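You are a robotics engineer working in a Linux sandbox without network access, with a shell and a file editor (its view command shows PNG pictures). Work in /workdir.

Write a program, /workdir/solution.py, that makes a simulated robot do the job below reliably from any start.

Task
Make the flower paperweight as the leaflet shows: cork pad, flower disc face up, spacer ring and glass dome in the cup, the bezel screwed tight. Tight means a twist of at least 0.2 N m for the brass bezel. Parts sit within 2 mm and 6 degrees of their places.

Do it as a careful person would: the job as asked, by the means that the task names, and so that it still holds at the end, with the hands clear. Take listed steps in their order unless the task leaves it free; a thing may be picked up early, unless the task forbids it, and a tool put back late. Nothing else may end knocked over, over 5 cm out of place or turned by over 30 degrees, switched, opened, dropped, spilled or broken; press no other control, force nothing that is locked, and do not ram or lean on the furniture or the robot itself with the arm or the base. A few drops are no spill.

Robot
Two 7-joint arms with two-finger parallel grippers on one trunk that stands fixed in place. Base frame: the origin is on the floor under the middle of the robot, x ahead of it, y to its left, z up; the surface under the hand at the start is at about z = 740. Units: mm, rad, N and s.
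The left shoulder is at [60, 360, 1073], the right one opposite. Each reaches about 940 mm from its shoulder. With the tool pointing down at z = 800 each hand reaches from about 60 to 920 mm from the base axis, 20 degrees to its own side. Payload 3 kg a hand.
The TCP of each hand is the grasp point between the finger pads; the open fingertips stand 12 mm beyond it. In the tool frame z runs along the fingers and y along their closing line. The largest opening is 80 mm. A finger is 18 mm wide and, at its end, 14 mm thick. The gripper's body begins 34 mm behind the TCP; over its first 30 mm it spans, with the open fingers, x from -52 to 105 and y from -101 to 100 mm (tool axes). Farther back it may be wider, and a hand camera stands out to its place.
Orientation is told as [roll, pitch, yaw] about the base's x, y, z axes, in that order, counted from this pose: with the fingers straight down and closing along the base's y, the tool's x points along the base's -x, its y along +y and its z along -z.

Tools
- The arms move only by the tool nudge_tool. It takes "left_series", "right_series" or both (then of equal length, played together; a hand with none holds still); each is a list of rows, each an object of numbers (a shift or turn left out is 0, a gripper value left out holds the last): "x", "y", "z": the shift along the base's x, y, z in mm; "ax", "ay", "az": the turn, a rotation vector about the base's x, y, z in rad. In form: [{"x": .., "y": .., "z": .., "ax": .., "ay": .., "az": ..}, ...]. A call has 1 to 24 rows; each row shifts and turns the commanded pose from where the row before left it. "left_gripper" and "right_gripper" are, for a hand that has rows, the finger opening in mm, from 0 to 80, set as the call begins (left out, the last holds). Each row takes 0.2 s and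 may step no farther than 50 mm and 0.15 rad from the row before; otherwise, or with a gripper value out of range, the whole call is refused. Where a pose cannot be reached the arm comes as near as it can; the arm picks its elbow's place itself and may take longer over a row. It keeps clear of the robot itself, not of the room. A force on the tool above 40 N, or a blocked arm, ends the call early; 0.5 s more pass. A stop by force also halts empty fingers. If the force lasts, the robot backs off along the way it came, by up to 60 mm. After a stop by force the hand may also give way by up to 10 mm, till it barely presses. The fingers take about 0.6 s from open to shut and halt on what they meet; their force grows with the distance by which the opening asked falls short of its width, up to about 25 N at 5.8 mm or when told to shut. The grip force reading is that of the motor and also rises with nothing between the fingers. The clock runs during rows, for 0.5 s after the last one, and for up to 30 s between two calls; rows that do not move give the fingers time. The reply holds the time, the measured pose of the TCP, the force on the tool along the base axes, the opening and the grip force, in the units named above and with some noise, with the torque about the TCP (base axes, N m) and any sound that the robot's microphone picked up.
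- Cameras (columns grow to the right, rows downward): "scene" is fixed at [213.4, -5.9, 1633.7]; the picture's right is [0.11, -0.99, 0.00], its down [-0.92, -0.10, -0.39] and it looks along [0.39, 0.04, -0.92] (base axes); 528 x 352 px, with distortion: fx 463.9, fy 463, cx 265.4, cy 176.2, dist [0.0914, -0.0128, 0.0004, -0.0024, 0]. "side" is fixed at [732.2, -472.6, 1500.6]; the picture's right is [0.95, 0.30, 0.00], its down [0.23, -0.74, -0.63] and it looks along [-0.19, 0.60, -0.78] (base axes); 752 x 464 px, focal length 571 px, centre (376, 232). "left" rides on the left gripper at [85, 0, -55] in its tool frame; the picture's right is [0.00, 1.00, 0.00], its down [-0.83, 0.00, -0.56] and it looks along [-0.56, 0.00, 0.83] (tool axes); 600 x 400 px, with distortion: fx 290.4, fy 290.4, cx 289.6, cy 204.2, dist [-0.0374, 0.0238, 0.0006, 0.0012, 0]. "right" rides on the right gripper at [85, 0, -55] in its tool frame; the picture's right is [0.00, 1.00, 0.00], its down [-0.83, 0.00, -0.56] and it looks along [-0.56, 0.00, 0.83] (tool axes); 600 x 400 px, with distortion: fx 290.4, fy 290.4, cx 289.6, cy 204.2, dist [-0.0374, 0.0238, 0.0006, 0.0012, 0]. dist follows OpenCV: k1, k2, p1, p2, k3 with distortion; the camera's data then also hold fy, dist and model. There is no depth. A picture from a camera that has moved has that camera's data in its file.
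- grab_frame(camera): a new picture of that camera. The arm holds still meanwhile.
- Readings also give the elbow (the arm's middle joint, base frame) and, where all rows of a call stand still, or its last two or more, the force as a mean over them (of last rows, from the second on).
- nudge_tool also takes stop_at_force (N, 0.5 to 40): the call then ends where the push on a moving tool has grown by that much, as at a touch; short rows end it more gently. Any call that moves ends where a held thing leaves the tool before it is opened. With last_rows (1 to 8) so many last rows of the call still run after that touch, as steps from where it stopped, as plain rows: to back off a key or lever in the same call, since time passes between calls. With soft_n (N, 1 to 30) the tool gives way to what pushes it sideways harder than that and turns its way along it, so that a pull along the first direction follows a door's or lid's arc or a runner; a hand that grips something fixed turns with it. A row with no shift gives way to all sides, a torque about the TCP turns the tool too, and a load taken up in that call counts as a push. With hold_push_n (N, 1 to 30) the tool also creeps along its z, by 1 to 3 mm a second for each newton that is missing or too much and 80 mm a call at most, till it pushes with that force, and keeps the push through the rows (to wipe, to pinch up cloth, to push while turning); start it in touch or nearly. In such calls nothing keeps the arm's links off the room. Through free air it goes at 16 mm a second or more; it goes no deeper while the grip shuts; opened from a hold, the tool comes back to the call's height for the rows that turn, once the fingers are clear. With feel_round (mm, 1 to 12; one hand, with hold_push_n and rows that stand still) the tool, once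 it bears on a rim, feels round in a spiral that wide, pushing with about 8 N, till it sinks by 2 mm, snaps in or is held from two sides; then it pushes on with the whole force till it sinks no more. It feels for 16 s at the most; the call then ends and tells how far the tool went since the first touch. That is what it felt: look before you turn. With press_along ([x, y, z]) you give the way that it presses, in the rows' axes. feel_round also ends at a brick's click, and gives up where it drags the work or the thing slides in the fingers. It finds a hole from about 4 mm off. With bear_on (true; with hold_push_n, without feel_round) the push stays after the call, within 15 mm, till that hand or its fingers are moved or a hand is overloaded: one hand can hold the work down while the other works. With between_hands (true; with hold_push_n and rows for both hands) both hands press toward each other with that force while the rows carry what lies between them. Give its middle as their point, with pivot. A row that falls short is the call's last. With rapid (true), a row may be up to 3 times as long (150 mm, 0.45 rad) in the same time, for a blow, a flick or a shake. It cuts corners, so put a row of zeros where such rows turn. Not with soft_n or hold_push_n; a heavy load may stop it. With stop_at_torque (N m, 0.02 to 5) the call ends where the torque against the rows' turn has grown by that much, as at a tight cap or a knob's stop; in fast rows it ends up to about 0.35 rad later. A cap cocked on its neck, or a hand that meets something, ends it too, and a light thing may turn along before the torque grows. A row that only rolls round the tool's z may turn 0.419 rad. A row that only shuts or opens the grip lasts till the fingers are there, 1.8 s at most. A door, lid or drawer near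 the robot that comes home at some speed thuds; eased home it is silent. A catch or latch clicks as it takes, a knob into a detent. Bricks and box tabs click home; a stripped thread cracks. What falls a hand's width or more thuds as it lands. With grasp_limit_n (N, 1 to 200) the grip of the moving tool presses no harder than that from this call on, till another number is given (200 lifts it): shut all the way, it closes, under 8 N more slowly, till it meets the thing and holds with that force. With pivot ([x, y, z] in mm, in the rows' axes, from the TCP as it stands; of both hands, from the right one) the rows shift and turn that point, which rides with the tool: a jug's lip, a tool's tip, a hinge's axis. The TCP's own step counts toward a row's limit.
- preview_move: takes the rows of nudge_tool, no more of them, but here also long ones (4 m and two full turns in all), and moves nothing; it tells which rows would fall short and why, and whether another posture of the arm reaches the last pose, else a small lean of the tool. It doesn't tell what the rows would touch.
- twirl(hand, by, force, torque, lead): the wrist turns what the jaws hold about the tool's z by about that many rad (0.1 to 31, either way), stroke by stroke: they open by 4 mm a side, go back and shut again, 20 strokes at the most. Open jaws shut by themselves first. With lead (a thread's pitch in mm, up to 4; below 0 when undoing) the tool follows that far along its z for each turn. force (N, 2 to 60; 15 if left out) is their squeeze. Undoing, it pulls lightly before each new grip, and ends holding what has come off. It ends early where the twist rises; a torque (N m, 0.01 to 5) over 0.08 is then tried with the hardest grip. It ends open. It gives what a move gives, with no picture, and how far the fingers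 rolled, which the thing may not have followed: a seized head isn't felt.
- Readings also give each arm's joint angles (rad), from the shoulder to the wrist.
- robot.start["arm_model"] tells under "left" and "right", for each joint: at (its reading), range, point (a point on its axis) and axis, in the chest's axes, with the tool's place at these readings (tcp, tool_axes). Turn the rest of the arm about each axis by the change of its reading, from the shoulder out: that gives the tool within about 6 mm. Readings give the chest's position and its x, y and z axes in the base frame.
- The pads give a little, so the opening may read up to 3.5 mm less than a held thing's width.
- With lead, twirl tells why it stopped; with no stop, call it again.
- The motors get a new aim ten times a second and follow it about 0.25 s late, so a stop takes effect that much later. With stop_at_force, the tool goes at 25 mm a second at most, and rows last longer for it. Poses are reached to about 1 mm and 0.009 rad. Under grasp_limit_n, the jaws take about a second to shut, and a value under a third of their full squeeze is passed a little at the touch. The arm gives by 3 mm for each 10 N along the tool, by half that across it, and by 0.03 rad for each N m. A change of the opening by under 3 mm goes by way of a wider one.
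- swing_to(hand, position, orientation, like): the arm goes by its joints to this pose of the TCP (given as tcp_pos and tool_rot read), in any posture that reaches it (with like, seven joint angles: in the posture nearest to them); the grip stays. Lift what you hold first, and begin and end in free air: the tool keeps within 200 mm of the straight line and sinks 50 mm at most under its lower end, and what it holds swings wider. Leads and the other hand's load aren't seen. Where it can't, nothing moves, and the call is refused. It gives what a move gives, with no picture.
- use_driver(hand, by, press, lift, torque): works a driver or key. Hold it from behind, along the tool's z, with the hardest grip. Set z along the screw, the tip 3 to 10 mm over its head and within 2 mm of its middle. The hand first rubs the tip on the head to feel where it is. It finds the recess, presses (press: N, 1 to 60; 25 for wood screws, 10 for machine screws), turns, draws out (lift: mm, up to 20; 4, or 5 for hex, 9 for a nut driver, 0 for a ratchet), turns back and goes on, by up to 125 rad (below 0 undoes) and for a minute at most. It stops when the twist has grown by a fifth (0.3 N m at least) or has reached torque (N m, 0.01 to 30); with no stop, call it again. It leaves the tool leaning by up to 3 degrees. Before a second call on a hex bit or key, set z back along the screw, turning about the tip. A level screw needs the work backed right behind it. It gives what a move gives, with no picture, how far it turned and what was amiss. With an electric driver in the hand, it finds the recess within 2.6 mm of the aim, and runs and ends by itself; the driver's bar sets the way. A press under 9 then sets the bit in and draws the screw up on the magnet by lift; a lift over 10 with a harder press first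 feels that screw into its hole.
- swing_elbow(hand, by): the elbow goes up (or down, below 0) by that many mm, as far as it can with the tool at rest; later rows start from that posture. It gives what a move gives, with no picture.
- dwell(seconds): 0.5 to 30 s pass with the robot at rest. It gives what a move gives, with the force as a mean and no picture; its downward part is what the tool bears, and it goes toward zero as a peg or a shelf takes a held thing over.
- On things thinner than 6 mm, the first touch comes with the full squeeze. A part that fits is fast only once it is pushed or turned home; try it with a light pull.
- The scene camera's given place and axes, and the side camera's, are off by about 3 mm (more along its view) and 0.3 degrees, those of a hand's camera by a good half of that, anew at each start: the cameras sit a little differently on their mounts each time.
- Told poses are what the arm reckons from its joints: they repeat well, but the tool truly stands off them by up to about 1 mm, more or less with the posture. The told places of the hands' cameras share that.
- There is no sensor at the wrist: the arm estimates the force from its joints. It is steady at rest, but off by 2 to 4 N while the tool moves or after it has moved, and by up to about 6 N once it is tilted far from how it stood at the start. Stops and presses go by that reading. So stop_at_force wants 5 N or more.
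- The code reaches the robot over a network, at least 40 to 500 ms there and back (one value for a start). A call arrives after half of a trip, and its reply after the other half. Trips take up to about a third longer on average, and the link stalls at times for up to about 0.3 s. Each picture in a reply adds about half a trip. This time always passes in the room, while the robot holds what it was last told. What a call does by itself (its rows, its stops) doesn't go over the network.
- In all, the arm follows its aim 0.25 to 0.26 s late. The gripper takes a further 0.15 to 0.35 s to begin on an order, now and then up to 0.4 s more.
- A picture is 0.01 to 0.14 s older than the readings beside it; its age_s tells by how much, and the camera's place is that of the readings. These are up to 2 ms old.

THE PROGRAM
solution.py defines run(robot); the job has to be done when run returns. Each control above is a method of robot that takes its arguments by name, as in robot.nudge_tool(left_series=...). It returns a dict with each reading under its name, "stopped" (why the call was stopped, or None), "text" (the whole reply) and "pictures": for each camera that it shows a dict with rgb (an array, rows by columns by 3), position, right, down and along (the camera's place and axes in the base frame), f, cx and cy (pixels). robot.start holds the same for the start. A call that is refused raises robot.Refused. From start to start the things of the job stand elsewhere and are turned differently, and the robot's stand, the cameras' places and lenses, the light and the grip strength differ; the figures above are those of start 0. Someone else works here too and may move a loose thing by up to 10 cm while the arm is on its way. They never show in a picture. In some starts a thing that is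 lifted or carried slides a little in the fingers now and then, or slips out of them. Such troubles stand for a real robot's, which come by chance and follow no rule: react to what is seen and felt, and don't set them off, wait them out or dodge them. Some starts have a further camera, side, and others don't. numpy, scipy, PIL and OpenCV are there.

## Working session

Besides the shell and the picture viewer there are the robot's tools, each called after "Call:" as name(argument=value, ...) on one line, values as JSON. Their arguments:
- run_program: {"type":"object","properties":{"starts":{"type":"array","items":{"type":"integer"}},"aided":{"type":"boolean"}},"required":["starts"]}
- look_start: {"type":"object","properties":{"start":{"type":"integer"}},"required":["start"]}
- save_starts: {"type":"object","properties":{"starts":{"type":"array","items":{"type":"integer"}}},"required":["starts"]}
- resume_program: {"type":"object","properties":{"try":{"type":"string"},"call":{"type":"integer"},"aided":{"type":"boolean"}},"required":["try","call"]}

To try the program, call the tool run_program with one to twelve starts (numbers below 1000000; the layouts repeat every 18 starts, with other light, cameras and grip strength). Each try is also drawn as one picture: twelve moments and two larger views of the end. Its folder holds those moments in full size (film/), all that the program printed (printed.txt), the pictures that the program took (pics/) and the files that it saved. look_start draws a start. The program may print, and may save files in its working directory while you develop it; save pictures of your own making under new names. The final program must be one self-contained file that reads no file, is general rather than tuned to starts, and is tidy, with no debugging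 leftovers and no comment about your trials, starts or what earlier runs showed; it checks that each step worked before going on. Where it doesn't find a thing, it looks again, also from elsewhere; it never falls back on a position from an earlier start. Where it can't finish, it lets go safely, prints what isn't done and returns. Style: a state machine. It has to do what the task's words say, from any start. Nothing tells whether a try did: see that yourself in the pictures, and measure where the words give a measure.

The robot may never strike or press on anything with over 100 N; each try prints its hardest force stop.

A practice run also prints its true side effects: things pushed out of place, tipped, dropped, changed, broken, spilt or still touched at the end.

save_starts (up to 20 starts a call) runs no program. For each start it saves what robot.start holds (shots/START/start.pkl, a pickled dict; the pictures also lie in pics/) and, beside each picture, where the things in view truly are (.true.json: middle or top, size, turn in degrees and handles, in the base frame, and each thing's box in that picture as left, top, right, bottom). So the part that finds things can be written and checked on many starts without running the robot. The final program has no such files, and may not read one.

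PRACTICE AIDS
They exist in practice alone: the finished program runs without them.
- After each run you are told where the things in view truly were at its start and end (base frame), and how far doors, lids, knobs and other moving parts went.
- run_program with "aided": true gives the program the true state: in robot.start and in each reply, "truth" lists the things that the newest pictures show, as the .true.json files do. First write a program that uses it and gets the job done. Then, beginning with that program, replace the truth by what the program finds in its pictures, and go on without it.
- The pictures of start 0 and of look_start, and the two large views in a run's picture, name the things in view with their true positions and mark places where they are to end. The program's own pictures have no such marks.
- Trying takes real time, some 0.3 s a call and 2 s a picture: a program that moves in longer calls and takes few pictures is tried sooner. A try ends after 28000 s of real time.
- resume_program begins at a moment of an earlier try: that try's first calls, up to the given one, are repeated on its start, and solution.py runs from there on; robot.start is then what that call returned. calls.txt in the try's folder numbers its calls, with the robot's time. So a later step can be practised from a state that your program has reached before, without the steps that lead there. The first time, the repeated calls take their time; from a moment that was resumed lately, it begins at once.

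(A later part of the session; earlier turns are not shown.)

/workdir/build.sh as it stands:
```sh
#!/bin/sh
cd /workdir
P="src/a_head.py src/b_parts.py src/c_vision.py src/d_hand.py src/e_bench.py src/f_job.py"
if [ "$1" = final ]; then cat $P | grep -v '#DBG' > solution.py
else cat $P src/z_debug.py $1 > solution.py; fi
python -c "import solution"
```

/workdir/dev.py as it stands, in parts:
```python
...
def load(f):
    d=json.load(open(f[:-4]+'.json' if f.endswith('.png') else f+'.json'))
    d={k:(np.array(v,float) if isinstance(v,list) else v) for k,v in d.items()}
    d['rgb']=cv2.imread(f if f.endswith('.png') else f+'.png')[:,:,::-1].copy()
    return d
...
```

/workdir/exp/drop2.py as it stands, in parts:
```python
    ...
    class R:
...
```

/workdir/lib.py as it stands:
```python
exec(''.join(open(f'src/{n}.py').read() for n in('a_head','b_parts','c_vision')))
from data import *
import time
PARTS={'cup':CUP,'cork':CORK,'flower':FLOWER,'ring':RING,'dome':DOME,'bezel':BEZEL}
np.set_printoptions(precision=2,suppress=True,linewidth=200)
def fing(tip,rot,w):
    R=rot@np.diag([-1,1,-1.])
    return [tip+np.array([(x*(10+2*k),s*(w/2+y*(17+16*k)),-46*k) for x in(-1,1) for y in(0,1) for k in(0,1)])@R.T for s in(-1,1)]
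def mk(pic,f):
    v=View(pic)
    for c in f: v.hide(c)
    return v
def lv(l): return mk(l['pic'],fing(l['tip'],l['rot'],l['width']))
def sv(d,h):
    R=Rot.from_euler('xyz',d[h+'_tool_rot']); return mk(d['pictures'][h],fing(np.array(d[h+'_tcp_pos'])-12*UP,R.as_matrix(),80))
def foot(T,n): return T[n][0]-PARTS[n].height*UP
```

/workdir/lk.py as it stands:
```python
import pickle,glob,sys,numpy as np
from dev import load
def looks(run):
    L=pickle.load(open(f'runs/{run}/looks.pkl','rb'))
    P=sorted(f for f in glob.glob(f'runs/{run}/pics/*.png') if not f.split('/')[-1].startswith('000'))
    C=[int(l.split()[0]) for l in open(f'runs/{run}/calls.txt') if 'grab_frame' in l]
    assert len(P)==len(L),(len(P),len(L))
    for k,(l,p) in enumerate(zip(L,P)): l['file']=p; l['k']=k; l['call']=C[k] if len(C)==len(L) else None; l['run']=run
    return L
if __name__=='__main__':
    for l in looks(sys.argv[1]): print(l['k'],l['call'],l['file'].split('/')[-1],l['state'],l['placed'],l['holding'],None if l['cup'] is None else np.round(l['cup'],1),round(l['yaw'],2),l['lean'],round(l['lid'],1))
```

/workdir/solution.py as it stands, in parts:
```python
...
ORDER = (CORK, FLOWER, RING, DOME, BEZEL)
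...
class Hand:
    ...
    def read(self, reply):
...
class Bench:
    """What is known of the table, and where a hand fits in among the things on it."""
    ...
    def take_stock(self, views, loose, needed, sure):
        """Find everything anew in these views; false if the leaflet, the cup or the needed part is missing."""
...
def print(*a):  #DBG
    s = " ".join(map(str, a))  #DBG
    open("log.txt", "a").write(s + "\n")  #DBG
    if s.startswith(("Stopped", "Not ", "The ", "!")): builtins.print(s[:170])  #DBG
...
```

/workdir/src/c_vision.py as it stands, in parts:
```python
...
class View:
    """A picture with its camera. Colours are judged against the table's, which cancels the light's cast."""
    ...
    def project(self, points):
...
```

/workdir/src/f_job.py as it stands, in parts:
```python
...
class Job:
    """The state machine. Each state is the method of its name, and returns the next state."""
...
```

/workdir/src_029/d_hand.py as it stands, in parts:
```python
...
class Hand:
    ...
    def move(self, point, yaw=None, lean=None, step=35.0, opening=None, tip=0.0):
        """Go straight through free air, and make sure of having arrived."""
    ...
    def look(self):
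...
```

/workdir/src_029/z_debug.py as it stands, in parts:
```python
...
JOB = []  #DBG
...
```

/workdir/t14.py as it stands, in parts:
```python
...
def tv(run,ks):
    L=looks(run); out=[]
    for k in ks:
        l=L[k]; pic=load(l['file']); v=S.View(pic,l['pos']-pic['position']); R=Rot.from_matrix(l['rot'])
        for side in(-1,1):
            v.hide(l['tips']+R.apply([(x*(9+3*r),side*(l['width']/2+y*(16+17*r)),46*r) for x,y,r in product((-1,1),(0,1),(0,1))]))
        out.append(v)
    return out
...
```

```bash
cd /workdir; cat src/c_vision.py; cat src/z_debug.py; cat exp/drop2.py exp/r2.py t22.py
```

```text
# ---------------------------------------------------------------- seeing


def direction(angle):
    return np.stack([np.cos(angle), np.sin(angle), np.zeros_like(angle)], -1)


def wrap(angle):
    return (angle + np.pi) % (2 * np.pi) - np.pi


def at_height(point, z):
    return np.array([point[0], point[1], z], float)


def ramp(value, zero, one):
    return np.clip((value - zero) / (one - zero), 0, 1)


def log_colour(rgb):
    """Red and blue against green, and the lightness."""
    red, green, blue = np.moveaxis(np.log(np.maximum(rgb, 0) + 8), -1, 0)
    return np.stack([red - green, blue - green, green], -1)


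class View:
    """A picture with its camera. Colours are judged against the table's, which cancels the light's cast."""

    TINTS = {  # middle and spread of red and blue
        "table": (0.0, 0.0, 0.13, 0.12),
        "glass": (0.12, -0.12, 0.26, 0.28),
        "cork": (0.49, -0.57, 0.14, 0.17),
        "brass": (0.45, -1.15, 0.25, 0.45),
        "purple": (0.8, 0.62, 0.35, 0.4),
        "grey": (0.21, -0.19, 0.15, 0.16),
        "marble": (0.13, -0.33, 0.11, 0.15),
    }

    def __init__(self, picture, shift=0.0):
        self.rgb = np.asarray(picture["rgb"], np.float32)
        self.pos = np.array(picture["position"], float) + shift
        self.axes = np.float32([picture["right"], picture["down"], picture["along"]])
        self.f = np.float32([picture["f"], picture.get("fy", picture["f"])])
        self.c = np.float32([picture["cx"], picture["cy"]])
        self.dist = np.float32(picture.get("dist", np.zeros(5)))
        self.open = np.zeros(self.rgb.shape[:2], np.uint8)
        self.open[2:-2, 2:-2] = 1
        self.table = self.table_colour()
        self.field = self.edge_field()

    def hide(self, corners):
        """Leave out what a convex body with these corners covers."""
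        cv2.fillConvexPoly(self.open, cv2.convexHull(self.project(corners).astype(np.int32)), 0)
        self.field[self.open == 0] = 0

    def brass(self):
        """The same view with only the brass left in it, rid of all that shows in the glass."""
        view = copy(self)
        view.rgb = np.dstack([np.maximum(self.rgb[..., 0] - self.rgb[..., 2], 0)] * 3)
        view.field = view.edge_field() * self.open[..., None]
        return view

    def project(self, points):
        x, y, z = np.tensordot(self.axes, np.float32(points - self.pos), (1, -1))
        x, y = np.clip(np.array([x, y]) / np.maximum(z, 1), -2, 2)
        k1, k2, p1, p2, k3 = self.dist
        r2 = x * x + y * y
        g = 1 + r2 * (k1 + r2 * (k2 + r2 * k3))
        u = x * g + 2 * p1 * x * y + p2 * (r2 + 2 * x * x)
        v = y * g + p1 * (r2 + 2 * y * y) + 2 * p2 * x * y
        return np.stack([u * self.f[0] + self.c[0], v * self.f[1] + self.c[1]], -1)

    def facing(self, place, normal):
        """The cosine of the angle at which a surface is seen."""
        return normal @ (self.pos - place) / np.linalg.norm(self.pos - place)

    def sees(self, uv):
        height, width = self.open.shape
        return self.open[np.clip(uv[..., 1], 0, height - 1).astype(int), np.clip(uv[..., 0], 0, width - 1).astype(int)] > 0

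    def sample(self, uv):
        uv = np.asarray(uv, np.float32)
        return cv2.remap(self.rgb, uv[..., 0], uv[..., 1], cv2.INTER_CUBIC, borderMode=cv2.BORDER_REPLICATE)

    def table_colour(self):
        colours = log_colour(cv2.blur(self.rgb, (5, 5))[::4, ::4]).reshape(-1, 3)
        blueness = colours[:, 1] - colours[:, 0]
        blueness[colours[:, 0] > 0.1] = -1
        return np.median(colours[blueness > np.percentile(blueness, 95) - 0.14], 0)

    def edge_field(self):
        """Each pixel's edge direction, as the doubled angle; faint and strong edges count nearly alike."""
        smooth = cv2.GaussianBlur(self.rgb, (0, 0), 0.8)
        gx, gy = cv2.Sobel(smooth, -1, 1, 0) / 8, cv2.Sobel(smooth, -1, 0, 1) / 8
        xx, yy, xy = (gx * gx).sum(2), (gy * gy).sum(2), (gx * gy).sum(2)
        energy = xx + yy
        return np.dstack([xx - yy, 2 * xy]) / (energy + 6 * np.sqrt(energy) + 6)[..., None]

    def tint(self, name, uv):
        """How well a sheet of pixels agrees with a tint, from 0 to 1."""
        rgb = self.sample(uv)
        red, blue, light = np.moveaxis(log_colour(rgb) - self.table, -1, 0)
        if name in ("dark line", "bright line"):
            ridge = light - cv2.GaussianBlur(light, (0, 0), 4.0 / CELL)
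            return ramp(ridge if name == "bright line" else -ridge, 0.02, 0.15)
        mid_red, mid_blue, wide_red, wide_blue = self.TINTS["grey" if name == "white" else name]
        match = np.exp(-(((red - mid_red) / wide_red) ** 2 + ((blue - mid_blue) / wide_blue) ** 2) ** 2)
        if name == "white":
            match *= ramp(light, -0.1, 0.2)
        glare = ramp(rgb[..., :2].min(-1), 235, 250)
        return np.maximum(match, glare * {"white": 1.0, "brass": 0.5, "marble": 0.3}.get(name, 0.0))


@dataclass
class Pose:
    place: np.ndarray
    normal: np.ndarray
    share: float  # of the outline that lies on edges
    overturned: bool = False

    @property
    def tilt(self):
        return np.arccos(min(self.normal[2], 1.0))

    @property
    def leans(self):
        return self.tilt > 0.1

    @property
    def downhill(self):
        return np.arctan2(self.normal[1], self.normal[0])


def plane_axes(normal, toward):
    ahead = toward - normal * (toward @ normal)
    ahead /= np.linalg.norm(ahead)
    return np.array([ahead, np.cross(normal, ahead), normal])


def outline(view, place, edges, normal=UP, count=96):
    """Offsets and tangents of the circles that the camera sees of a round thing."""
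    to_camera = view.pos - place
    angles = (np.arange(count) + 0.5) * 2 * np.pi / count
    radial = direction(angles) @ plane_axes(normal, to_camera)
    offsets, tangents = [], []
    for radius, height, half in edges:
        near = radial @ to_camera > min(radius, radial[0] @ to_camera / 2)
        beside = ~near & (np.cos(angles) > -0.5)
        keep = {"all": near | ~near, "far": ~near, "near": near, "sides": beside}[half]
        offsets.append(radius * radial[keep] + height * normal)
        tangents.append(np.cross(normal, radial[keep]))
    return np.vstack(offsets), np.vstack(tangents)


def nearest_edges(view, points, tangents, reach):
    """Per outline point: its pixel, the way across the outline, how far off the edge lies, and its strength."""
    uv = view.project(points)
    along = view.project(points + 0.1 * tangents) - uv
    along /= np.linalg.norm(along, axis=1, keepdims=True) + 1e-9
    across = along[:, ::-1] * [1, -1]
    steps = np.arange(-reach - 0.75, reach + 0.76, 0.25)
    grid = uv[:, None] + steps[None, :, None] * across[:, None]
    colour = sum(view.sample(grid + s * along[:, None]) for s in (-1.2, 0, 1.2)) / 3
    slope, steps = np.linalg.norm(colour[:, 6:] - colour[:, :-6], axis=2), steps[3:-3]
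    rows = np.arange(len(uv))
    k = np.argmax(slope * np.exp(-0.5 * (steps / reach) ** 2), 1)
    for _ in range(4):
        k = np.clip(k, 1, len(steps) - 2)
        low, mid, high = slope[rows, k - 1], slope[rows, k], slope[rows, k + 1]
        peak = mid >= np.maximum(low, high)
        k = k + np.where(high > low, 1, -1) * ~peak
    good = peak & (mid > 6) & view.sees(uv)
    offset = steps[k] + 0.125 * (low - high) / np.minimum(low - 2 * mid + high, -1e-3)
    return uv, across, offset * good, good * np.minimum(mid / 30, 1)


def fit_outline(view, place, edges, normal=UP, free=3):
    """Pull the outline onto the picture's edges: along x and y (free 2), z too (3), and by tilting (5)."""
    place = np.array(place, float)
    for reach in (3, 2, 1.5, 1.5):
        offsets, tangents = outline(view, place, edges, normal)
        uv, across, off, strength = nearest_edges(view, place + offsets, tangents, reach)
        moves = [np.broadcast_to(axis, offsets.shape) for axis in np.eye(3)]
        moves += [np.cross(axis, offsets) / 20 for axis in np.eye(3)[:2]]
        slopes = np.stack([((view.project(place + offsets + 0.05 * m) - uv) * across).sum(1) / 0.05 for m in moves[:free]], 1)
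        step, weight = np.zeros(5), strength
        for scale in np.linspace(reach, max(reach / 4, 0.4), 6):
            step[:free] = np.linalg.solve(slopes.T @ (slopes * weight[:, None]) + 0.01 * np.eye(free), slopes.T @ (weight * off))
            miss = off - slopes @ step[:free]
            weight = strength / (1 + (miss / scale) ** 2) ** 2
        place += step[:3]
        normal = Rot.from_rotvec([step[3] / 20, step[4] / 20, 0]).apply(normal)
    hits = np.sum((strength > 0) & (np.abs(miss) < 0.7))
    return Pose(place, normal, hits / max(view.sees(uv).sum(), 0.7 * len(uv)))


def agreement(view, places, edges, normal, count=48):
    """How well the picture's edges run along the outline, at each of some places that lie close together."""
    middle = places.mean(0)
    offsets, tangents = outline(view, middle, edges, normal, count)
    along = view.project(middle + offsets + 0.1 * tangents) - view.project(middle + offsets)
    twice = 2 * np.arctan2(along[:, 1], along[:, 0])
    uv = view.project(places[:, None] + offsets)
    field = cv2.remap(view.field, uv[..., 0], uv[..., 1], cv2.INTER_LINEAR)
    return -(field[..., 0] * np.cos(twice) + field[..., 1] * np.sin(twice)).mean(1)


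def locate(view, guess, edges, span=7.0, heights=(0.0,), normals=(UP,), free=3, step=0.5):
    """The pose, within span of the guess, in which the outline agrees best with the picture."""
    steps = np.arange(-span, span + 0.01, step)
    places = guess + np.stack(np.meshgrid(steps, steps, heights), -1).reshape(-1, 3)
    best = []
    for normal in normals:
        score = agreement(view, places, edges, normal)
        best.append((score.max(), places[score.argmax()], normal))
    _, place, normal = max(best, key=lambda entry: entry[0])
    return fit_outline(view, place, edges, normal, free)


def chart_of(near, far, right, left):
    return np.stack(np.meshgrid(np.arange(near, far, CELL), np.arange(right, left, CELL), [0.0], indexing="ij"), -1)[:, :, 0]


def normals_at(tilts, ways):
    return [np.cos(tilt) * UP + np.sin(tilt) * way for tilt in tilts for way in direction(np.arange(ways) * 2 * np.pi / ways)]


CELL = 2.0
CHART = chart_of(380, 1000, -520, 520)
PATCH = chart_of(-80, 81, -80, 81)


def charted(sheet, points):
    """What a sheet of the chart holds at these points."""
    cells = np.rint((points - CHART[0, 0])[..., :2] / CELL).astype(int).clip(0, np.array(sheet.shape) - 1)
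    return sheet[cells[..., 0], cells[..., 1]]


def band_mean(image, inner, outer):
    steps = np.arange(-np.ceil(outer / CELL), np.ceil(outer / CELL) + 1) * CELL
    radius = np.hypot(steps[:, None], steps)
    kernel = ramp(radius, inner - CELL / 2, inner + CELL / 2) * ramp(radius, outer + CELL / 2, outer - CELL / 2)
    return np.maximum(cv2.filter2D(image.astype(np.float32), -1, kernel / kernel.sum()), 0)


def likeness(view, part, foot, chart=CHART):
    """How much each cell of the chart looks like the part standing at that height, and whether it is seen."""
    uv = view.project(chart + (foot + part.colours_at) * UP)
    score = np.prod([band_mean(view.tint(tint, uv), inner, outer) for inner, outer, tint in part.colours], 0)
    return score, band_mean(view.sees(uv), 0, part.radius + 2) > 0.9


def own_colours(view, part, place, normal=UP):
    """How much the part's own face, without its surroundings, looks as it should."""
    part = replace(part, colours=tuple(band for band in part.colours if band[2] != "table"))
    score, _ = likeness(view, part, 0.0, place + PATCH @ plane_axes(normal, view.pos - place))
    return score[len(score) // 2, len(score) // 2]


def has_colours(view, part, place, normal=UP):
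    return own_colours(view, part, place, normal) > 0.08


def recognise(view, part, guess, span, depth, normal=UP):
    """The part's pose close by the guess, or None. With no depth it lies level at the guess's height."""
    view = view.brass() if part.by_brass else view
    pose = locate(view, guess, part.edges, span, np.arange(-depth, depth + 0.1, 1.5), (normal,), free=3 if depth else 2)
    if depth and (part.disc or pose.leans):
        aslant = fit_outline(view, pose.place, part.edges, normal, free=5)
        if aslant.share < 0.7:
            aslant = locate(view, guess, part.edges, 14.0, np.arange(-12, 13, 3.0), normals_at((0.15, 0.3, 0.45, 0.6), 12), free=5, step=1.0)
        if max(aslant.tilt, pose.tilt) > 0.05 and aslant.share > pose.share:
            pose = aslant
    print("   see", part.name, round(pose.share, 2), np.round(pose.place, 1), round(np.degrees(pose.tilt), 1))  #DBG
    return pose if pose.share > (0.7 if pose.leans else 0.62) else None


def candidates(views, part, foot, allowed, count=3):
    """The places that look most like the part in all the views together."""
    total, seen_by = 0.0, 0.0
    for view in views:
        score, seen = likeness(view, part, foot)
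        total, seen_by = total + cv2.dilate(score * seen, np.ones((3, 3))), seen_by + seen
    score = cv2.blur(total / np.maximum(seen_by, 1.5), (3, 3)) * allowed
    for _ in range(count):
        cell = np.unravel_index(score.argmax(), score.shape)
        yield CHART[cell] + foot * UP, score[cell]
        score = score * (np.linalg.norm(CHART - CHART[cell], axis=2) > 20)


def showing(views, part, place):
    border = place + part.radius * direction(np.arange(8) * np.pi / 4)
    return [view for view in views if view.sees(view.project(border)).all()]


def surest(findings):
    return max(findings, key=lambda finding: finding[1], default=(None, 0.0))


def search(views, part, floors):
    """The likeliest pose of the part, and how sure that is. Floors are heights, each with its cells of the chart."""
    findings, edge_views = [], [view.brass() if part.by_brass else view for view in views]
    for foot, allowed in floors.items():
        for place, colour in candidates(views, part, foot, allowed):
            if fits := [locate(view, place, part.edges, 6.0, free=2) for view in showing(edge_views, part, place)]:
                shares = np.array([fit.share for fit in fits])
                place = np.average([fit.place for fit in fits], 0, shares ** 4 + 1e-6)
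                findings.append((Pose(place, UP, shares.mean()), colour * shares.mean() ** 2))
    return surest(findings)


def search_aslant(views, part, near, floor, allowed):
    """The likeliest pose of a part that leans on something close by a place, with its low edge on that floor."""
    guesses = []
    for normal in normals_at(np.arange(0.33, 1.45, 0.12), 28):
        middle = at_height(near, floor + part.radius * np.hypot(*normal[:2]))
        places, score = middle + PATCH.reshape(-1, 3), np.zeros(PATCH.shape[:2])
        for view in views:
            if weight := ramp(view.facing(middle, normal), 0.1, 0.4):
                score += weight * cv2.dilate(agreement(view, places, part.edges, normal, 20).reshape(score.shape), np.ones((2, 2)))
        score = score.ravel() * charted(allowed, places + part.radius * plane_axes(normal, -UP)[0])
        guesses.append((score.max(), places[score.argmax()], normal))
    findings, tried = [], []
    for _, place, normal in sorted(guesses, key=lambda guess: -guess[0]):
        if any(np.linalg.norm(place - other) < 15 for other in tried):
            continue
        tried.append(place)
        facing = [view for view in showing(views, part, place) if view.facing(place, normal) > 0.3]
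        if fits := [locate(view, place, part.edges, 3.0, normals=(normal,), free=5) for view in facing]:
            scores = [own_colours(view, part, fit.place, fit.normal) * fit.share ** 2 for view, fit in zip(facing, fits)]
            findings.append((Pose(place, normal, np.mean([fit.share for fit in fits])), np.sum(scores) / (len(fits) + 1)))
    return surest(findings)


def search_any_way(views, part, floors, trail):
    """Like search, for a part that may be overturned, or lean on something near the trail along which it fell."""
    findings = []
    for (floor, near), side in product([(None, None), *product((TABLE, TABLE + MARBLE_TOP), trail)], both_ways_up(part)):
        pose, score = search(views, side, floors) if near is None else search_aslant(views, side, near, floor, floors[floor])
        if pose:
            findings.append((replace(pose, overturned=side is not part), score))
            if pose.share > 0.7 and score > 0.15:
                break
    return surest(findings)


def leaflet_foot(views):
    """The line where the leaflet stands on the table: the way it faces away from us, and its distance."""
    white, seen = 0.0, 0.0
    for view in views:
        uv = view.project(CHART + TABLE * UP)
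        white, seen = white + view.tint("white", uv) * view.sees(uv), seen + view.sees(uv)
    use = (seen > 0) & (np.abs(CHART[..., 1]) < 300) & (CHART[..., 0] > 600)
    white, cells = white[use] / seen[use], CHART[use]
    best = (0.0, None)
    for away in direction(np.radians(np.arange(-20.0, 20.5))):
        rows = np.bincount((cells @ away / CELL).astype(int), white) * CELL
        rise = np.convolve(rows, np.r_[np.ones(6), -np.ones(6)] / 6, "same")
        long_enough = np.flatnonzero(rise > 110)
        if len(long_enough):
            k = long_enough[0] + np.argmax(rise[long_enough[0]:long_enough[0] + 10])
            best = max(best, (rise[k], (away, k * CELL)), key=lambda entry: entry[0])
    return best[1]


def bare_table(views):
    """The cells of the chart that some view shows as bare table."""
    bare = 0.0
    for view in views:
        uv = view.project(CHART + TABLE * UP)
        bare = np.maximum(bare, cv2.blur(view.tint("table", uv) * view.sees(uv), (2, 2)))
    return bare > 0.5


def base_turn(views, cup, near=None):
    """The way from the cup to the name plate, from the marble's silhouette against the table."""
    near_end, far_end, half = MARBLE
    along, across = np.linspace(near_end + 5, far_end - 5, 24), np.linspace(5 - half, half - 5, 10)
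    border = np.array([(x, side * half, 0, side) for x in along for side in (-1, 1)]
                      + [(end, y, np.sign(end), 0) for y in across for end in (near_end, far_end)])
    turns = np.radians(np.arange(0, 360, 0.5)) if near is None else near + np.radians(np.arange(-40, 40, 0.25))
    ahead, left = direction(turns)[:, None], direction(turns + np.pi / 2)[:, None]
    points = cup + border[:, :1] * ahead + border[:, 1:2] * left
    outward = border[:, 2:3] * ahead + border[:, 3:] * left
    score = 0.0
    for view in views:
        facing = ((view.pos - points) * outward).sum(-1, keepdims=True) > 0
        silhouette = points + np.where(facing, -RIM_TOP, MARBLE_TOP - RIM_TOP) * UP
        for gap in (1.0, 2.0, 4.0):
            outer, inner = view.project(silhouette + gap * outward), view.project(silhouette - gap * outward)
            contrast = view.tint("table", outer) - view.tint("table", inner)
            score = score + (contrast * view.sees(outer) * view.sees(inner)).mean(1)
    return wrap(turns[np.argmax(score)])


def rest_turn(views, disc):
    """The direction of the rails under a disc."""
    turns = np.radians(np.arange(-90.0, 90.0))
    rails = np.array([(way * x, y) for way in (-1, 1) for x in range(26, 120, 3) for y in (-14, -11, -8, 8, 11, 14)])
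    points = disc + rails[:, :1] * direction(turns)[:, None] + rails[:, 1:] * direction(turns + np.pi / 2)[:, None]
    score = 0.0
    for view in views:
        uv = view.project(points)
        score = score + (view.tint("cork", uv) * view.sees(uv)).mean(1)
    return turns[np.argmax(score)]


def leaf_turn(view, place):
    """The way along the flower's stem, from the bud to the leaf."""
    turns = np.radians(np.arange(360.0))
    uv = view.project(place + FLOWER.height * UP + np.arange(11, 17.6, 0.5)[:, None, None] * direction(turns))
    red, blue, light = np.moveaxis(log_colour(view.sample(uv)), -1, 0)
    paper_red, paper_blue = np.median(red[-4:]), np.median(blue[-4:])
    paper_light = cv2.morphologyEx(np.tile(light, 3), cv2.MORPH_CLOSE, np.ones((1, 61)))[:, 360:720]
    green = (ramp(paper_light - light, 0.15, 0.7) * ramp(paper_blue - blue + paper_red - red, -0.15, 0.15)).sum(0)

    def middle(turn, width):
        for _ in range(3):
            off = wrap(turns - turn)
            weight = green * (np.abs(off) < width)
            turn += (weight @ off) / max(weight.sum(), 1e-6)
        return turn

    leaf = middle(turns[np.argmax(np.convolve(np.tile(green, 3), np.ones(41), "same")[360:720])], 0.6)
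    return wrap((leaf + middle(leaf + np.pi, 0.3) - np.pi) / 2)


import builtins, pickle  #DBG
LOOKS = []  #DBG
def print(*a):  #DBG
    s = " ".join(map(str, a))  #DBG
    open("log.txt", "a").write(s + "\n")  #DBG
    if s.startswith(("Stopped", "Not ", "The ", "!")): builtins.print(s[:170])  #DBG
_look = Hand.look  #DBG
def _logged(self):  #DBG
    v = _look(self); j = JOB[0]; b = j.bench  #DBG
    LOOKS.append(dict(side=self.side, pos=v.pos, rot=self.rot.as_matrix(), tips=self.tips, point=self.point, width=self.width, yaw=self.yaw, lean=self.lean, cal=self.calibrated,  #DBG
        cup=None if b.cup is None else b.cup.copy(), turn=b.turn, lid=b.lid, placed=len(b.placed), holding=j.holding, state=getattr(j, "state", None), poses={p.name: q.place.copy() for p, q in b.poses.items()}))  #DBG
    pickle.dump(LOOKS, open("looks.pkl", "wb")); print("   look", len(LOOKS) - 1, self.side)  #DBG
    return v  #DBG
Hand.look = _logged  #DBG
JOB = []  #DBG
def run(robot):  #DBG
    JOB.append(Job(robot)); JOB[0].run()  #DBG
    print("! time", robot.dwell(seconds=0.5)["t"])  #DBG

def run(robot):
    j = Job(robot); JOB.append(j); b = j.bench
    rng = np.random.default_rng(int(abs(robot.start["left_tcp_pos"][0] * 10 + robot.start["right_tcp_pos"][1] * 1000 + robot.start["pictures"]["scene"]["position"][0] * 100000)) + SEED)
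    done = set(); place = j.place; grab = robot.grab_frame; last = [None]
    class R:
        def __getattr__(self, n): return getattr(robot, n)
        def grab_frame(self, **k):
            r = grab(**k)
            T = r.get("truth") or []
            for t in (T.get("things", []) if isinstance(T, dict) else T):
                if j.part and t.get("name") == j.part.name and j.part in done and not j.holding:
                    m = [round(x) for x in t.get("centre", [])] + [t.get("tilt")]
                    if m != last[0]: last[0] = m; print("   TRUTH", j.part.name, m)
            return r
    for h in j.hands: h.robot = R()
    def hook():
        part, h = j.part, j.hand
        if part in done or part.name.split()[-1] not in WHICH: return place()
        st = b.plan_place(h, part)
        if st is None: return place()
        done.add(part)
        height = HOVER if DOME in b.placed else b.cup[2] + 8 + part.grip_height
        h.rise(height)
        rows = []
        for pose in b.route(h, at_height(b.cup, height), st.yaw, st.lean):
            rows += h.rows_to(pose[:3], pose[3], pose[4])
        rows += [h.STILL] * 2
        k = int(rng.integers(max(0, len(rows) - 2 - LAST), len(rows) - 2))
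        if k: h.send(rows[:k])
        print("! drop", part.name, "row", k, "of", len(rows) - 2, "at", round(float(np.linalg.norm((h.point - b.cup)[:2]))))
        h.send((rows + [h.STILL] * 6)[k:k + 6], opening=min(80, h.width + 20))
        h.resync()
        raise Stopped("dropped")
    j.place = hook
    j.screw = lambda: State.DONE
    j.run()
    print("! time", robot.dwell(seconds=0.5)["t"])

def run(robot):
    robot.start.setdefault("arm_model", {s: {"point": [[60, y, 0]]} for s, y in (("left", 360), ("right", -360))})
    j = Job(robot); JOB.append(j); b = j.bench
    t = robot.start["t"]
    placed, trail = min(CASES, key=lambda c: abs(c[0] - t))[1:]
    b.placed = list(ORDER[:placed]); b.trail = np.array(trail, float)
    accept = j.accept
    def once():
        accept(); return State.DONE
    j.accept = once
    j.run()
    print("! time", robot.dwell(seconds=0.5)["t"])
from t13 import *
import solution as S, pickle
exec(open('t14.py').read().split('C=[')[0].split('import solution as S, builtins')[1])
class Rb: start=pickle.load(open('shots/12/start.pkl','rb'))
H=[S.Hand(Rb,'left'),S.Hand(Rb,'right')]
V=tv('029_start12',[10,11,12,13])
for tr in [(555,-269,784),(555.4,-269.4,784),(554.6,-268.6,784),(555.4,-268.6,784)]:
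  b=S.Bench(); b.placed=[S.CORK]; b.trail=[np.array(tr,float)]; b.cup=np.array([555,-269.4,775.4])
  b.take_stock(V,list(S.ORDER[1:]),S.FLOWER,0.1); p=b.poses[S.FLOWER]; print(p,np.degrees([p.tilt,p.downhill,b.turn]),b.cup)
  st=b.plan_pick(H,S.FLOWER,H[1]); print(st and (st.hand.side,st.yaw,st.lean,st.cost))
```

```bash
cd /workdir; cat t13.py; sed -n 1,14p t14.py | cut -c1-260; ls shots | head -40 | tr '\n' ' '; ls runs | grep 035 | tr '\n' ' '; cat pk.py | head -30
```

```text
import time,sys
from lib import *
from lk import looks
from dev import load
np.set_printoptions(precision=2,suppress=True,legacy="1.25")
def views_of(run,ks):
    L=looks(run); out=[]
    for k in ks:
        l=L[k]; pic=load(l['file']); v=View(pic,l['pos']-pic['position']); R=Rot.from_matrix(l['rot'])
        for side in(-1,1):
            v.hide(l['tips']+R.apply([(x*(9+3*r),side*(l['width']/2+y*(16+17*r)),46*r) for x,y,r in product((-1,1),(0,1),(0,1))]))
        out.append(v)
    return out
def last_survey(run,n=4):
    L=looks(run); ks=[l['k'] for l in L if l['state']=='SURVEY']
    k=ks[-1]
    while k-1 in ks: k-=1
    return list(range(k,k+n))
CASES=[('024_start21',RING,(713,97,754),None),('024_start22',CORK,(761,49,757),None),('024_start23',FLOWER,(609,40,754),None),('024_start26',RING,(740,165,755),None),
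('024_start31',FLOWER,(592,-7,754),None),('024_start25',FLOWER,(570,135,750),[20,21,22,23]),('024_start25',CORK,(607,66,752),[9,10,11,12]),('019_start23',FLOWER,(573,152,749),[12,13,14,15]),
('024_start27',FLOWER,(611,70,741),None),('024_start33',FLOWER,(644,-112,741),None)]
def agreement(view, places, edges, normal, count=48):
    middle=places.mean(0)
    offsets, tangents = outline(view, middle, edges, normal, count)
    along = view.project(middle + offsets + 0.1 * tangents) - view.project(middle + offsets)
    twice = 2 * np.arctan2(along[:, 1], along[:, 0])
    uv = view.project(places[:, None] + offsets).astype(np.float32)
    field = cv2.remap(view.field, uv[..., 0], uv[..., 1], cv2.INTER_LINEAR)
    return (field[..., 0] * np.cos(twice) + field[..., 1] * np.sin(twice)).mean(1)*-1
NORMALS=[Rot.from_rotvec(t*a).apply(UP) for t in np.arange(0.24,1.1,0.12) for a in direction(np.arange(24)*np.pi/12)]
if __name__=='__main__':
  for run,part,truth,ks in CASES[:8]:
    V=views_of(run,ks or last_survey(run)); near=np.array(truth)+[20,-25,0]; t=time.time()
    chart=chart_of(near[0]-60,near[0]+60,near[1]-60,near[1]+60); res=[]
    for n in NORMALS:
        P=chart+(TABLE+part.radius*np.hypot(*n[:2]))*UP
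        S=[cv2.dilate(agreement(v,P.reshape(-1,3),part.edges,n,24).reshape(P.shape[:2]),np.ones((2,2))) for v in V]
        s=np.mean(S,0); k=np.unravel_index(s.argmax(),s.shape); res.append((s[k],P[k],n,[x[k] for x in S]))
    res.sort(key=lambda r:-r[0]); r=res[0]
    far=next((q for q in res if np.linalg.norm(q[1]-truth)>10),[0,0])
    print(run,part.name,truth,round(r[0],2),r[1],round(np.degrees(np.arccos(r[2][2]))),np.array(r[3]),'far',round(far[0],2),far[1],round(time.time()-t,1))
from t13 import *
import solution as S, builtins
S.print=lambda *a: None
def tv(run,ks):
    L=looks(run); out=[]
    for k in ks:
        l=L[k]; pic=load(l['file']); v=S.View(pic,l['pos']-pic['position']); R=Rot.from_matrix(l['rot'])
        for side in(-1,1):
            v.hide(l['tips']+R.apply([(x*(9+3*r),side*(l['width']/2+y*(16+17*r)),46*r) for x,y,r in product((-1,1),(0,1),(0,1))]))
        out.append(v)
    return out
C=[("027_start56",3,(624,-100,762),[26,27,28,29],[(570,24,788),(602,-71,788),(634,-166,788)]),('026_start4',2,(784,28,761),[18,19,20,21],(768,1,0)),('026_start2',4,(653,-43,740),[23,24,25,26],None),('026_start15',4,(592,-70,740),[35,36,37,38],None),('026_start
 ('026_start8',3,(731,68,740),[20,21,22,23],None),('026_start8',3,(721,11,740),[28,29,30,31],None),('026_start9',3,(643,-55,740),None,None),('024_start30',3,(551,-222,759),None,None)]
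C+=[(r,ORDER.index(p),t,k,None) for r,p,t,k in CASES]
0 1 10 11 12 13 14 15 16 17 2 3 4 5 6 7 8 9 035_start1 035_start10 035_start11 035_start13 035_start14 035_start15 035_start17 035_start3 035_start4 035_start5 035_start7 035_start8 import sys,cv2,numpy as np,json
from lk import looks
# pk.py cols run:k[:x,y,z] ...
ims=[]
from lib import View
from dev import load
for a in sys.argv[2:]:
    run,k,*p=a.split(':'); L=looks(run.replace('_','_start')); l=L[int(k)]; im=cv2.imread(l['file'])
    v=View(load(l['file'])); p=np.array(eval(p[0]),float) if p else l['point']-[0,0,45]
    c=v.project(p); sc=np.linalg.norm(v.pos-p)/290*2.6
    im=cv2.warpAffine(im,np.array([[sc,0,170-sc*c[0]],[0,sc,135-sc*c[1]]]),(340,270),flags=cv2.INTER_CUBIC)[::-1,::-1].copy()
    cv2.putText(im,f"{run} {l['k']} {l['state']}",(5,15),0,.5,(0,0,255),1); ims.append(im)
n=int(sys.argv[1])
while len(ims)%n: ims.append(ims[0]*0)
cv2.imwrite('/tmp/a.png',np.vstack([np.hstack(ims[k:k+n]) for k in range(0,len(ims),n)]))
```

```bash
cd /workdir; for s in 1 11 13 4; do echo "== $s"; grep -v -e "settle" -e "   see " runs/035_start$s/log.txt | tail -32 | cut -c1-130; done
```

```text
== 1
   felt [ 747.71 -135.73  770.6 ] [ 0.3 -0.7  1.6]
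ORIENT flower disc right
   look 37 right
   leaf off -1.1
CHOOSE spacer ring right
PICK spacer ring right
   look 38 right
   stance -0.35 0.0 1.5 696
   felt [731.69  31.07 740.3 ] [-2.2  0.1  0.4]
   grip 43.0
PLACE spacer ring right
! drop spacer ring row 2 of 5 at 101
Stopped in PLACE: dropped
RECOVER spacer ring right
   fell at [[748.0, -136.0, 785.0], [738.0, -35.0, 785.0]] 63.0
CHECK spacer ring right
   TRUTH spacer ring [742, -79, 741, 0]
   look 39 right
   above seat -inf
SURVEY spacer ring right
   look 40 right
   look 41 left
   look 42 left
   look 43 right
   cup [ 746. -136.  775.] 0.049 leaflet 802.0
   spacer ring [741. -80. 740.] 0.302
   glass dome [563. -90. 740.] 0.292
   brass bezel [ 605. -231.  740.] 0.472
CHOOSE spacer ring right
DRAG spacer ring right
Not finished, as no hand can get at the spacer ring: the spacer ring is not in place, the glass dome is not in place, the brass be
! time 512.8
== 11
   look 28 left
   above seat -inf
SURVEY spacer ring left
   look 29 left
   look 30 right
   look 31 left
   look 32 right
   cup [ 735. -103.  775.] 0.105 leaflet 854.0
   spacer ring [742. -83. 772.] 0.259
   glass dome [727.  15. 740.] 0.285
   brass bezel [628.  78. 740.] 0.875
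CHECK spacer ring left
   look 33 right
   above seat -inf
SWEEP_IN spacer ring right
CHECK spacer ring right
   TRUTH spacer ring [799, -51, 741, 180]
   look 34 right
   above seat -inf
SURVEY spacer ring right
   look 35 right
   look 36 left
   look 37 left
   look 38 right
   cup [ 734. -102.  775.] 0.138 leaflet 854.0
   spacer ring [797. -50. 740.] 0.298
   glass dome [727.  15. 740.] 0.282
   brass bezel [628.  78. 740.] 0.858
CHOOSE spacer ring right
DRAG spacer ring right
Not finished, as no hand can get at the spacer ring: the spacer ring is not in place, the glass dome is not in place, the brass be
! time 627.7
== 13
   brass bezel [ 700. -215.  740.] 0.934
CHOOSE cork pad left
PICK cork pad left
   look 14 left
   stance -2.14 0.0 1.4 580
   felt [598.71 -20.68 759.9 ] [1.4 0.2 1.5]
   felt [600.33 -18.36 760.  ] [-0.5  0.   3.1]
   felt [602.04 -15.53 759.7 ] [-0.6  2.1  3. ]
   grip 42.9
SET_ASIDE cork pad left
Stopped in SET_ASIDE: stopped in row 2 (left hand): the held thing left the tool; the commanded pose is now the measured one
RECOVER cork pad left
   fell at [[669.0, 1.0, 817.0]] 13.7
SURVEY cork pad left
   TRUTH cork pad [709, -18, 742, 0]
   look 15 left
   look 16 right
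   look 17 left
   look 18 right
   cup [593. -57. 775.] 0.175 leaflet 750.0
   cork pad [707. -17. 747.] 0.782
   flower disc [531. 105. 752.] 0.711
   spacer ring [663. 176. 752.] 0.295
   glass dome [ 504. -193.  740.] 0.407
   brass bezel [ 700. -215.  740.] 0.934
CHOOSE cork pad left
PICK cork pad left
   look 19 left
CHOOSE cork pad left
DRAG cork pad left
Not finished, as no hand can get at the cork pad: the cork pad is not in place, the flower disc is not in place, the spacer ring i
! time 200.3
== 4
   brass bezel [ 687. -215.  740.] 0.766
   look 32 left
   look 33 right
   cup [767.   1. 775.] 0.095 leaflet 902.0
   spacer ring [788.  27. 760.] 0.077
   glass dome [ 801. -251.  740.] 0.238
   brass bezel [ 688. -215.  740.] 0.755
CHOOSE spacer ring left
PICK spacer ring left
   look 34 right
   stance 1.09 0.34 21.1 697
   grip 2.1
Stopped in PICK: the spacer ring is not in the fingers
RECOVER spacer ring right
   fell at [[790.0, 30.0, 755.0]] 2.3
CHECK spacer ring right
   TRUTH spacer ring [820, 21, 752, 29]
   look 35 left
   above seat -inf
SURVEY spacer ring left
   look 36 left
   look 37 right
   look 38 left
   look 39 right
   cup [767.  -1. 775.] 0.14 leaflet 902.0
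   spacer ring [822.  22. 750.] 0.149
   glass dome [ 801. -251.  740.] 0.236
   brass bezel [ 688. -215.  740.] 0.688
CHOOSE spacer ring left
DRAG spacer ring left
Not finished, as no hand can get at the spacer ring: the spacer ring is not in place, the glass dome is not in place, the brass be
! time 501.4
```

```bash
cd /workdir; cat > t23.py <<'E'
from t13 import *
import solution as S, pickle, os
exec(open('t14.py').read().split('C=[')[0].split('import solution as S, builtins')[1])
CS=[(1,[40,41,42,43],2,[(748,-136,785)]),(11,[35,36,37,38],2,[]),(13,[15,16,17,18],0,[]),(4,[36,37,38,39],2,[(790,30,755)])]
out=[]
for n,ks,placed,tr in CS:
  V=tv(f'035_start{n}',ks)
  b=S.Bench(); b.placed=list(S.ORDER[:placed]); b.trail=[np.array(t,float) for t in tr]
  b.take_stock(V,list(S.ORDER[placed:]),S.ORDER[placed],0.1); p=b.poses[S.ORDER[placed]]
  print(n,p.place,np.degrees([p.tilt,p.downhill,b.turn]),b.cup,b.leaflet)
  out.append((n,placed,{k:v for k,v in b.__dict__.items() if k not in('poses','placed','rails')},{k.name:(v.place,v.normal,v.share,v.overturned) for k,v in b.poses.items()},{k.name:v for k,v in b.rails.items()}))
pickle.dump(out,open('benches.pkl','wb'))
E
./build.sh; time python t23.py; python pk.py 4 035_1:42:'(742,-79,741)' 035_11:37:'(799,-51,741)' 035_13:17:'(709,-18,742)' 035_4:38:'(820,21,752)' 035_1:43:'(742,-79,741)' 035_11:38:'(799,-51,741)' 035_13:18:'(709,-18,742)' 035_4:39:'(820,21,752)'
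```

```text
1 [741.04 -80.07 740.  ] [  0.   0. 170.] [ 745.94 -135.97  775.  ] (array([1., 0., 0.]), 802.0)
11 [796.81 -49.71 740.  ] [   0.    0. -144.] [ 733.79 -102.25  775.  ] (array([1., 0., 0.]), 854.0)
13 [711.32 -18.37 740.  ] [  0.   0. 143.] [592.96 -57.13 775.  ] (array([1., 0., 0.]), 750.0)
4 [822.    22.   749.57] [ 25.78  64.29 -31.5 ] [766.56  -1.37 775.  ] (array([1., 0., 0.]), 902.0)
real	0m49.683s
user	1m24.366s
sys	0m2.610s
```

View /tmp/a.png

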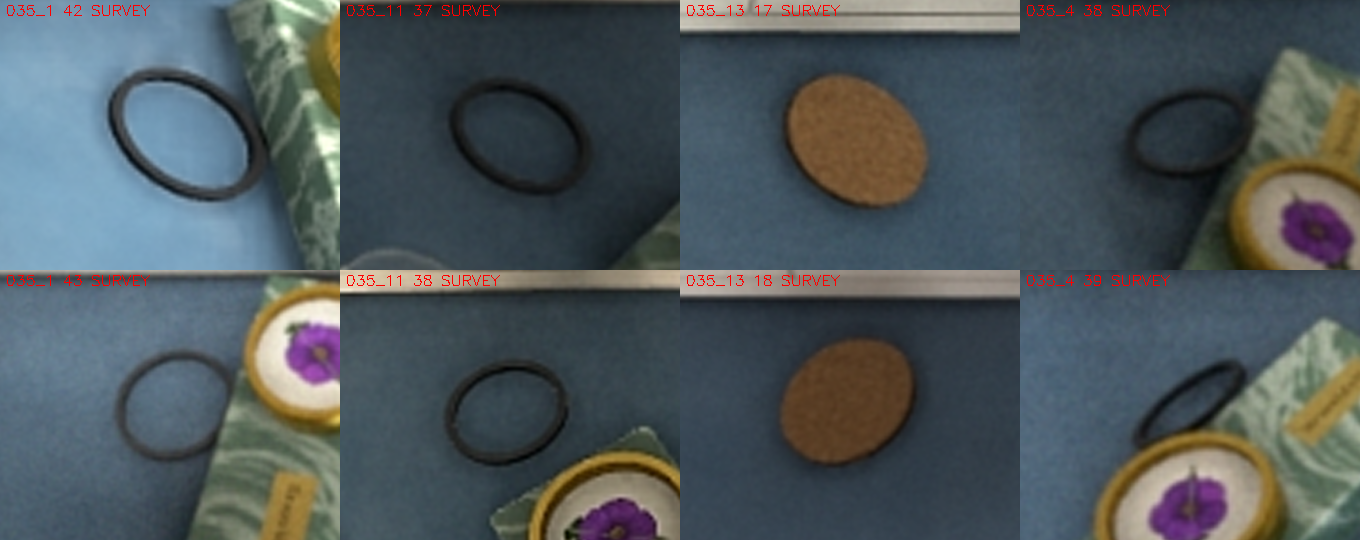

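```bash
cd /workdir; ls runs/035_start13 runs/035_start13/film | head -40; python - <<'E'
import cv2,glob,numpy as np
a=cv2.imread('start0/pics/000_side.png'); print(a.shape)
fs=sorted(glob.glob('runs/027_start58/film/*')); print(fs, cv2.imread(fs[0]).shape)
cv2.imwrite('/tmp/a.png',np.vstack([np.hstack([cv2.resize(cv2.imread(fs[k]),(752,464)) for k in ks]) for ks in((2,4),(6,8))]))
E
```

```text
runs/035_start13:
calls.txt
film
film.png
log.txt
looks.pkl
pics
printed.txt
solution.py

runs/035_start13/film:
00_0s.png
01_15s.png
02_27s.png
03_40s.png
04_50s.png
05_63s.png
06_84s.png
07_128s.png
08_143s.png
09_161s.png
10_190s.png
11_200s.png
(464, 752, 3)
['runs/027_start58/film/00_0s.png', 'runs/027_start58/film/01_28s.png', 'runs/027_start58/film/02_57s.png', 'runs/027_start58/film/03_86s.png', 'runs/027_start58/film/04_110s.png', 'runs/027_start58/film/05_145s.png', 'runs/027_start58/film/06_190s.png', 'runs/027_start58/film/07_237s.png', 'runs/027_start58/film/08_300s.png', 'runs/027_start58/film/09_372s.png', 'runs/027_start58/film/10_465s.png', 'runs/027_start58/film/11_563s.png'] (400, 640, 3)
```

View /tmp/a.png

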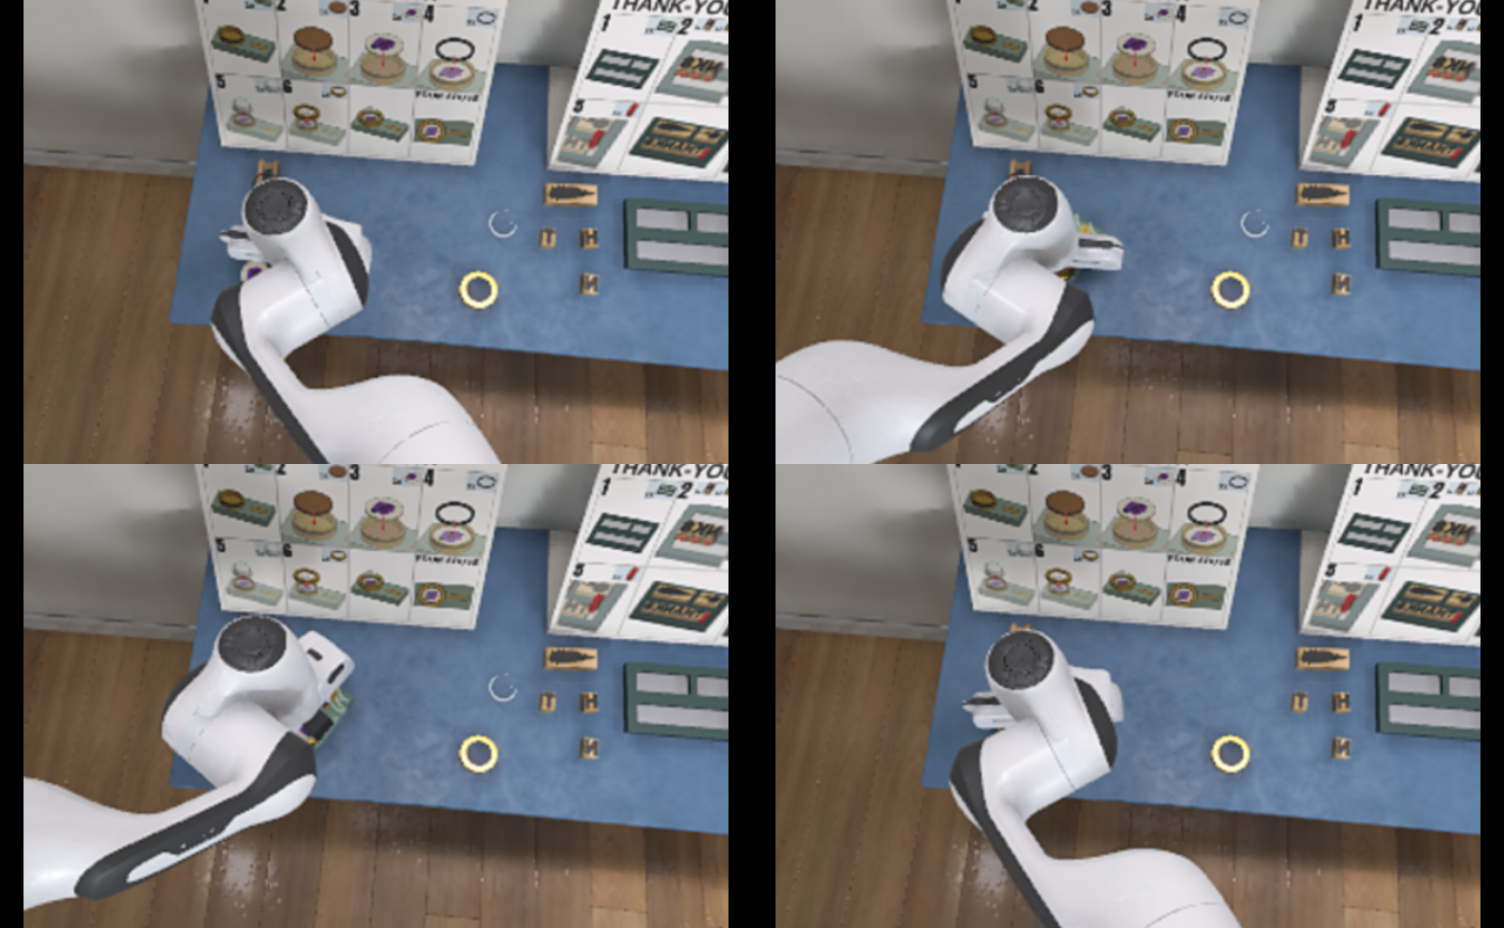

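```bash
cd /workdir; cat > exp/shape.py <<'E'

def run(robot):
    j = Job(robot); JOB.append(j); L, R = j.hands
    R.move(np.array([480., -330, 1000]), 0.0, 0.0)
    R.move(np.array([450., -160, 1040]), 0.0, 0.0, tip=np.pi / 2)
    out = []
    for yaw in (0.0, -np.pi / 2, -np.pi + 0.1, 1.2):
        L.move(np.array([520., 60, 1000]), yaw, 0.0)
        v = R.look(); out.append((L.tips, L.rot.as_matrix()))
    L.move(np.array([520., 200, 1040]), 0.0, 0.0)
    L.move(np.array([520., 20, 1040]), 0.0, 0.0, tip=-np.pi / 2)
    v = R.look(); out.append((L.tips, L.rot.as_matrix()))
    pickle.dump(out, open("L.pkl", "wb"))
E
./build.sh exp/shape.py
```

```text
(no output)
```

Call:
run_program(starts=[0], aided=true)

```text
start 0: the program ran to its end; ended at 29 s after 14 calls; force stops 0; side effects: none; picture: runs/036_start0/film.png
truly, at the start (base frame, mm): marble base middle [630.0, -59.0, 757.0], turned -133.0 degrees; cork pad middle [607.0, 180.0, 754.0], turned -107.0 degrees; flower disc middle [535.0, 202.0, 753.0], turned -107.0 degrees; spacer ring middle [679.0, 157.0, 753.0], turned -107.0 degrees; glass dome middle [672.0, -184.0, 755.0], turned -8.0 degrees; brass bezel middle [529.0, -207.0, 746.0], turned -144.0 degrees; letter t block middle [630.0, -320.0, 752.0], turned -93.0 degrees; letter n block middle [560.0, -385.0, 752.0], turned -92.0 degrees; disc rest middle [607.0, 180.0, 746.0], turned -107.0 degrees; letter h block middle [635.0, -385.0, 752.0], turned -86.0 degrees; fern block middle [706.0, -355.0, 752.0], turned -88.0 degrees; leaflet middle [844.0, 10.0, 873.0], turned -90.0 degrees; type chase middle [650.0, -530.0, 747.0], turned -90.0 degrees
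truly, at the end (base frame, mm): marble base middle [630.0, -59.0, 757.0], turned -133.0 degrees; cork pad middle [607.0, 180.0, 754.0], turned -107.0 degrees; flower disc middle [535.0, 202.0, 753.0], turned -107.0 degrees; spacer ring middle [679.0, 157.0, 753.0], turned -107.0 degrees; glass dome middle [672.0, -184.0, 755.0], turned -8.0 degrees; brass bezel middle [529.0, -207.0, 746.0], turned -144.0 degrees; disc rest middle [607.0, 180.0, 746.0], turned -107.0 degrees; letter t block middle [630.0, -320.0, 752.0], turned -93.0 degrees; leaflet middle [844.0, 10.0, 873.0], turned -90.0 degrees; fern block middle [706.0, -355.0, 752.0], turned -88.0 degrees
```

```bash
cd /workdir; cat > t24.py <<'E'
from t13 import *
import pickle
L=looks('036_start0'); P=pickle.load(open('runs/036_start0/L.pkl','rb')); ims=[]
def box(im,v,tips,R,xs,ys,zs,col):
    pts=np.array(list(product(xs,ys,zs)),float); uv=v.project(tips+(pts*[-1,1,-1])@R.T)*2+.5
    for a in range(8):
        for bit in(1,2,4):
            if not a&bit: cv2.line(im,tuple(uv[a].astype(int).tolist()),tuple(uv[a|bit].astype(int).tolist()),col,1)
for l,(tips,R) in zip(L,P):
    v=View(load(l['file'])); im=cv2.resize(cv2.imread(l['file']),None,fx=2,fy=2,interpolation=cv2.INTER_CUBIC)
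    box(im,v,tips,R,(-105,52),(-101,101),(46,76),(0,0,255))
    box(im,v,tips,R,(-33,33),(-101,101),(46,110),(0,255,0))
    box(im,v,tips,R,(-105,-65),(-22,22),(46,90),(255,0,0))
    ims.append(cv2.resize(np.rot90(im,-1).copy(),None,fx=.7,fy=.7,interpolation=cv2.INTER_AREA))
ims.append(ims[0]*0)
cv2.imwrite('/tmp/a.png',np.vstack([np.hstack(ims[:3]),np.hstack(ims[3:6])]))
E
python t24.py
```

```text
(no output)
```

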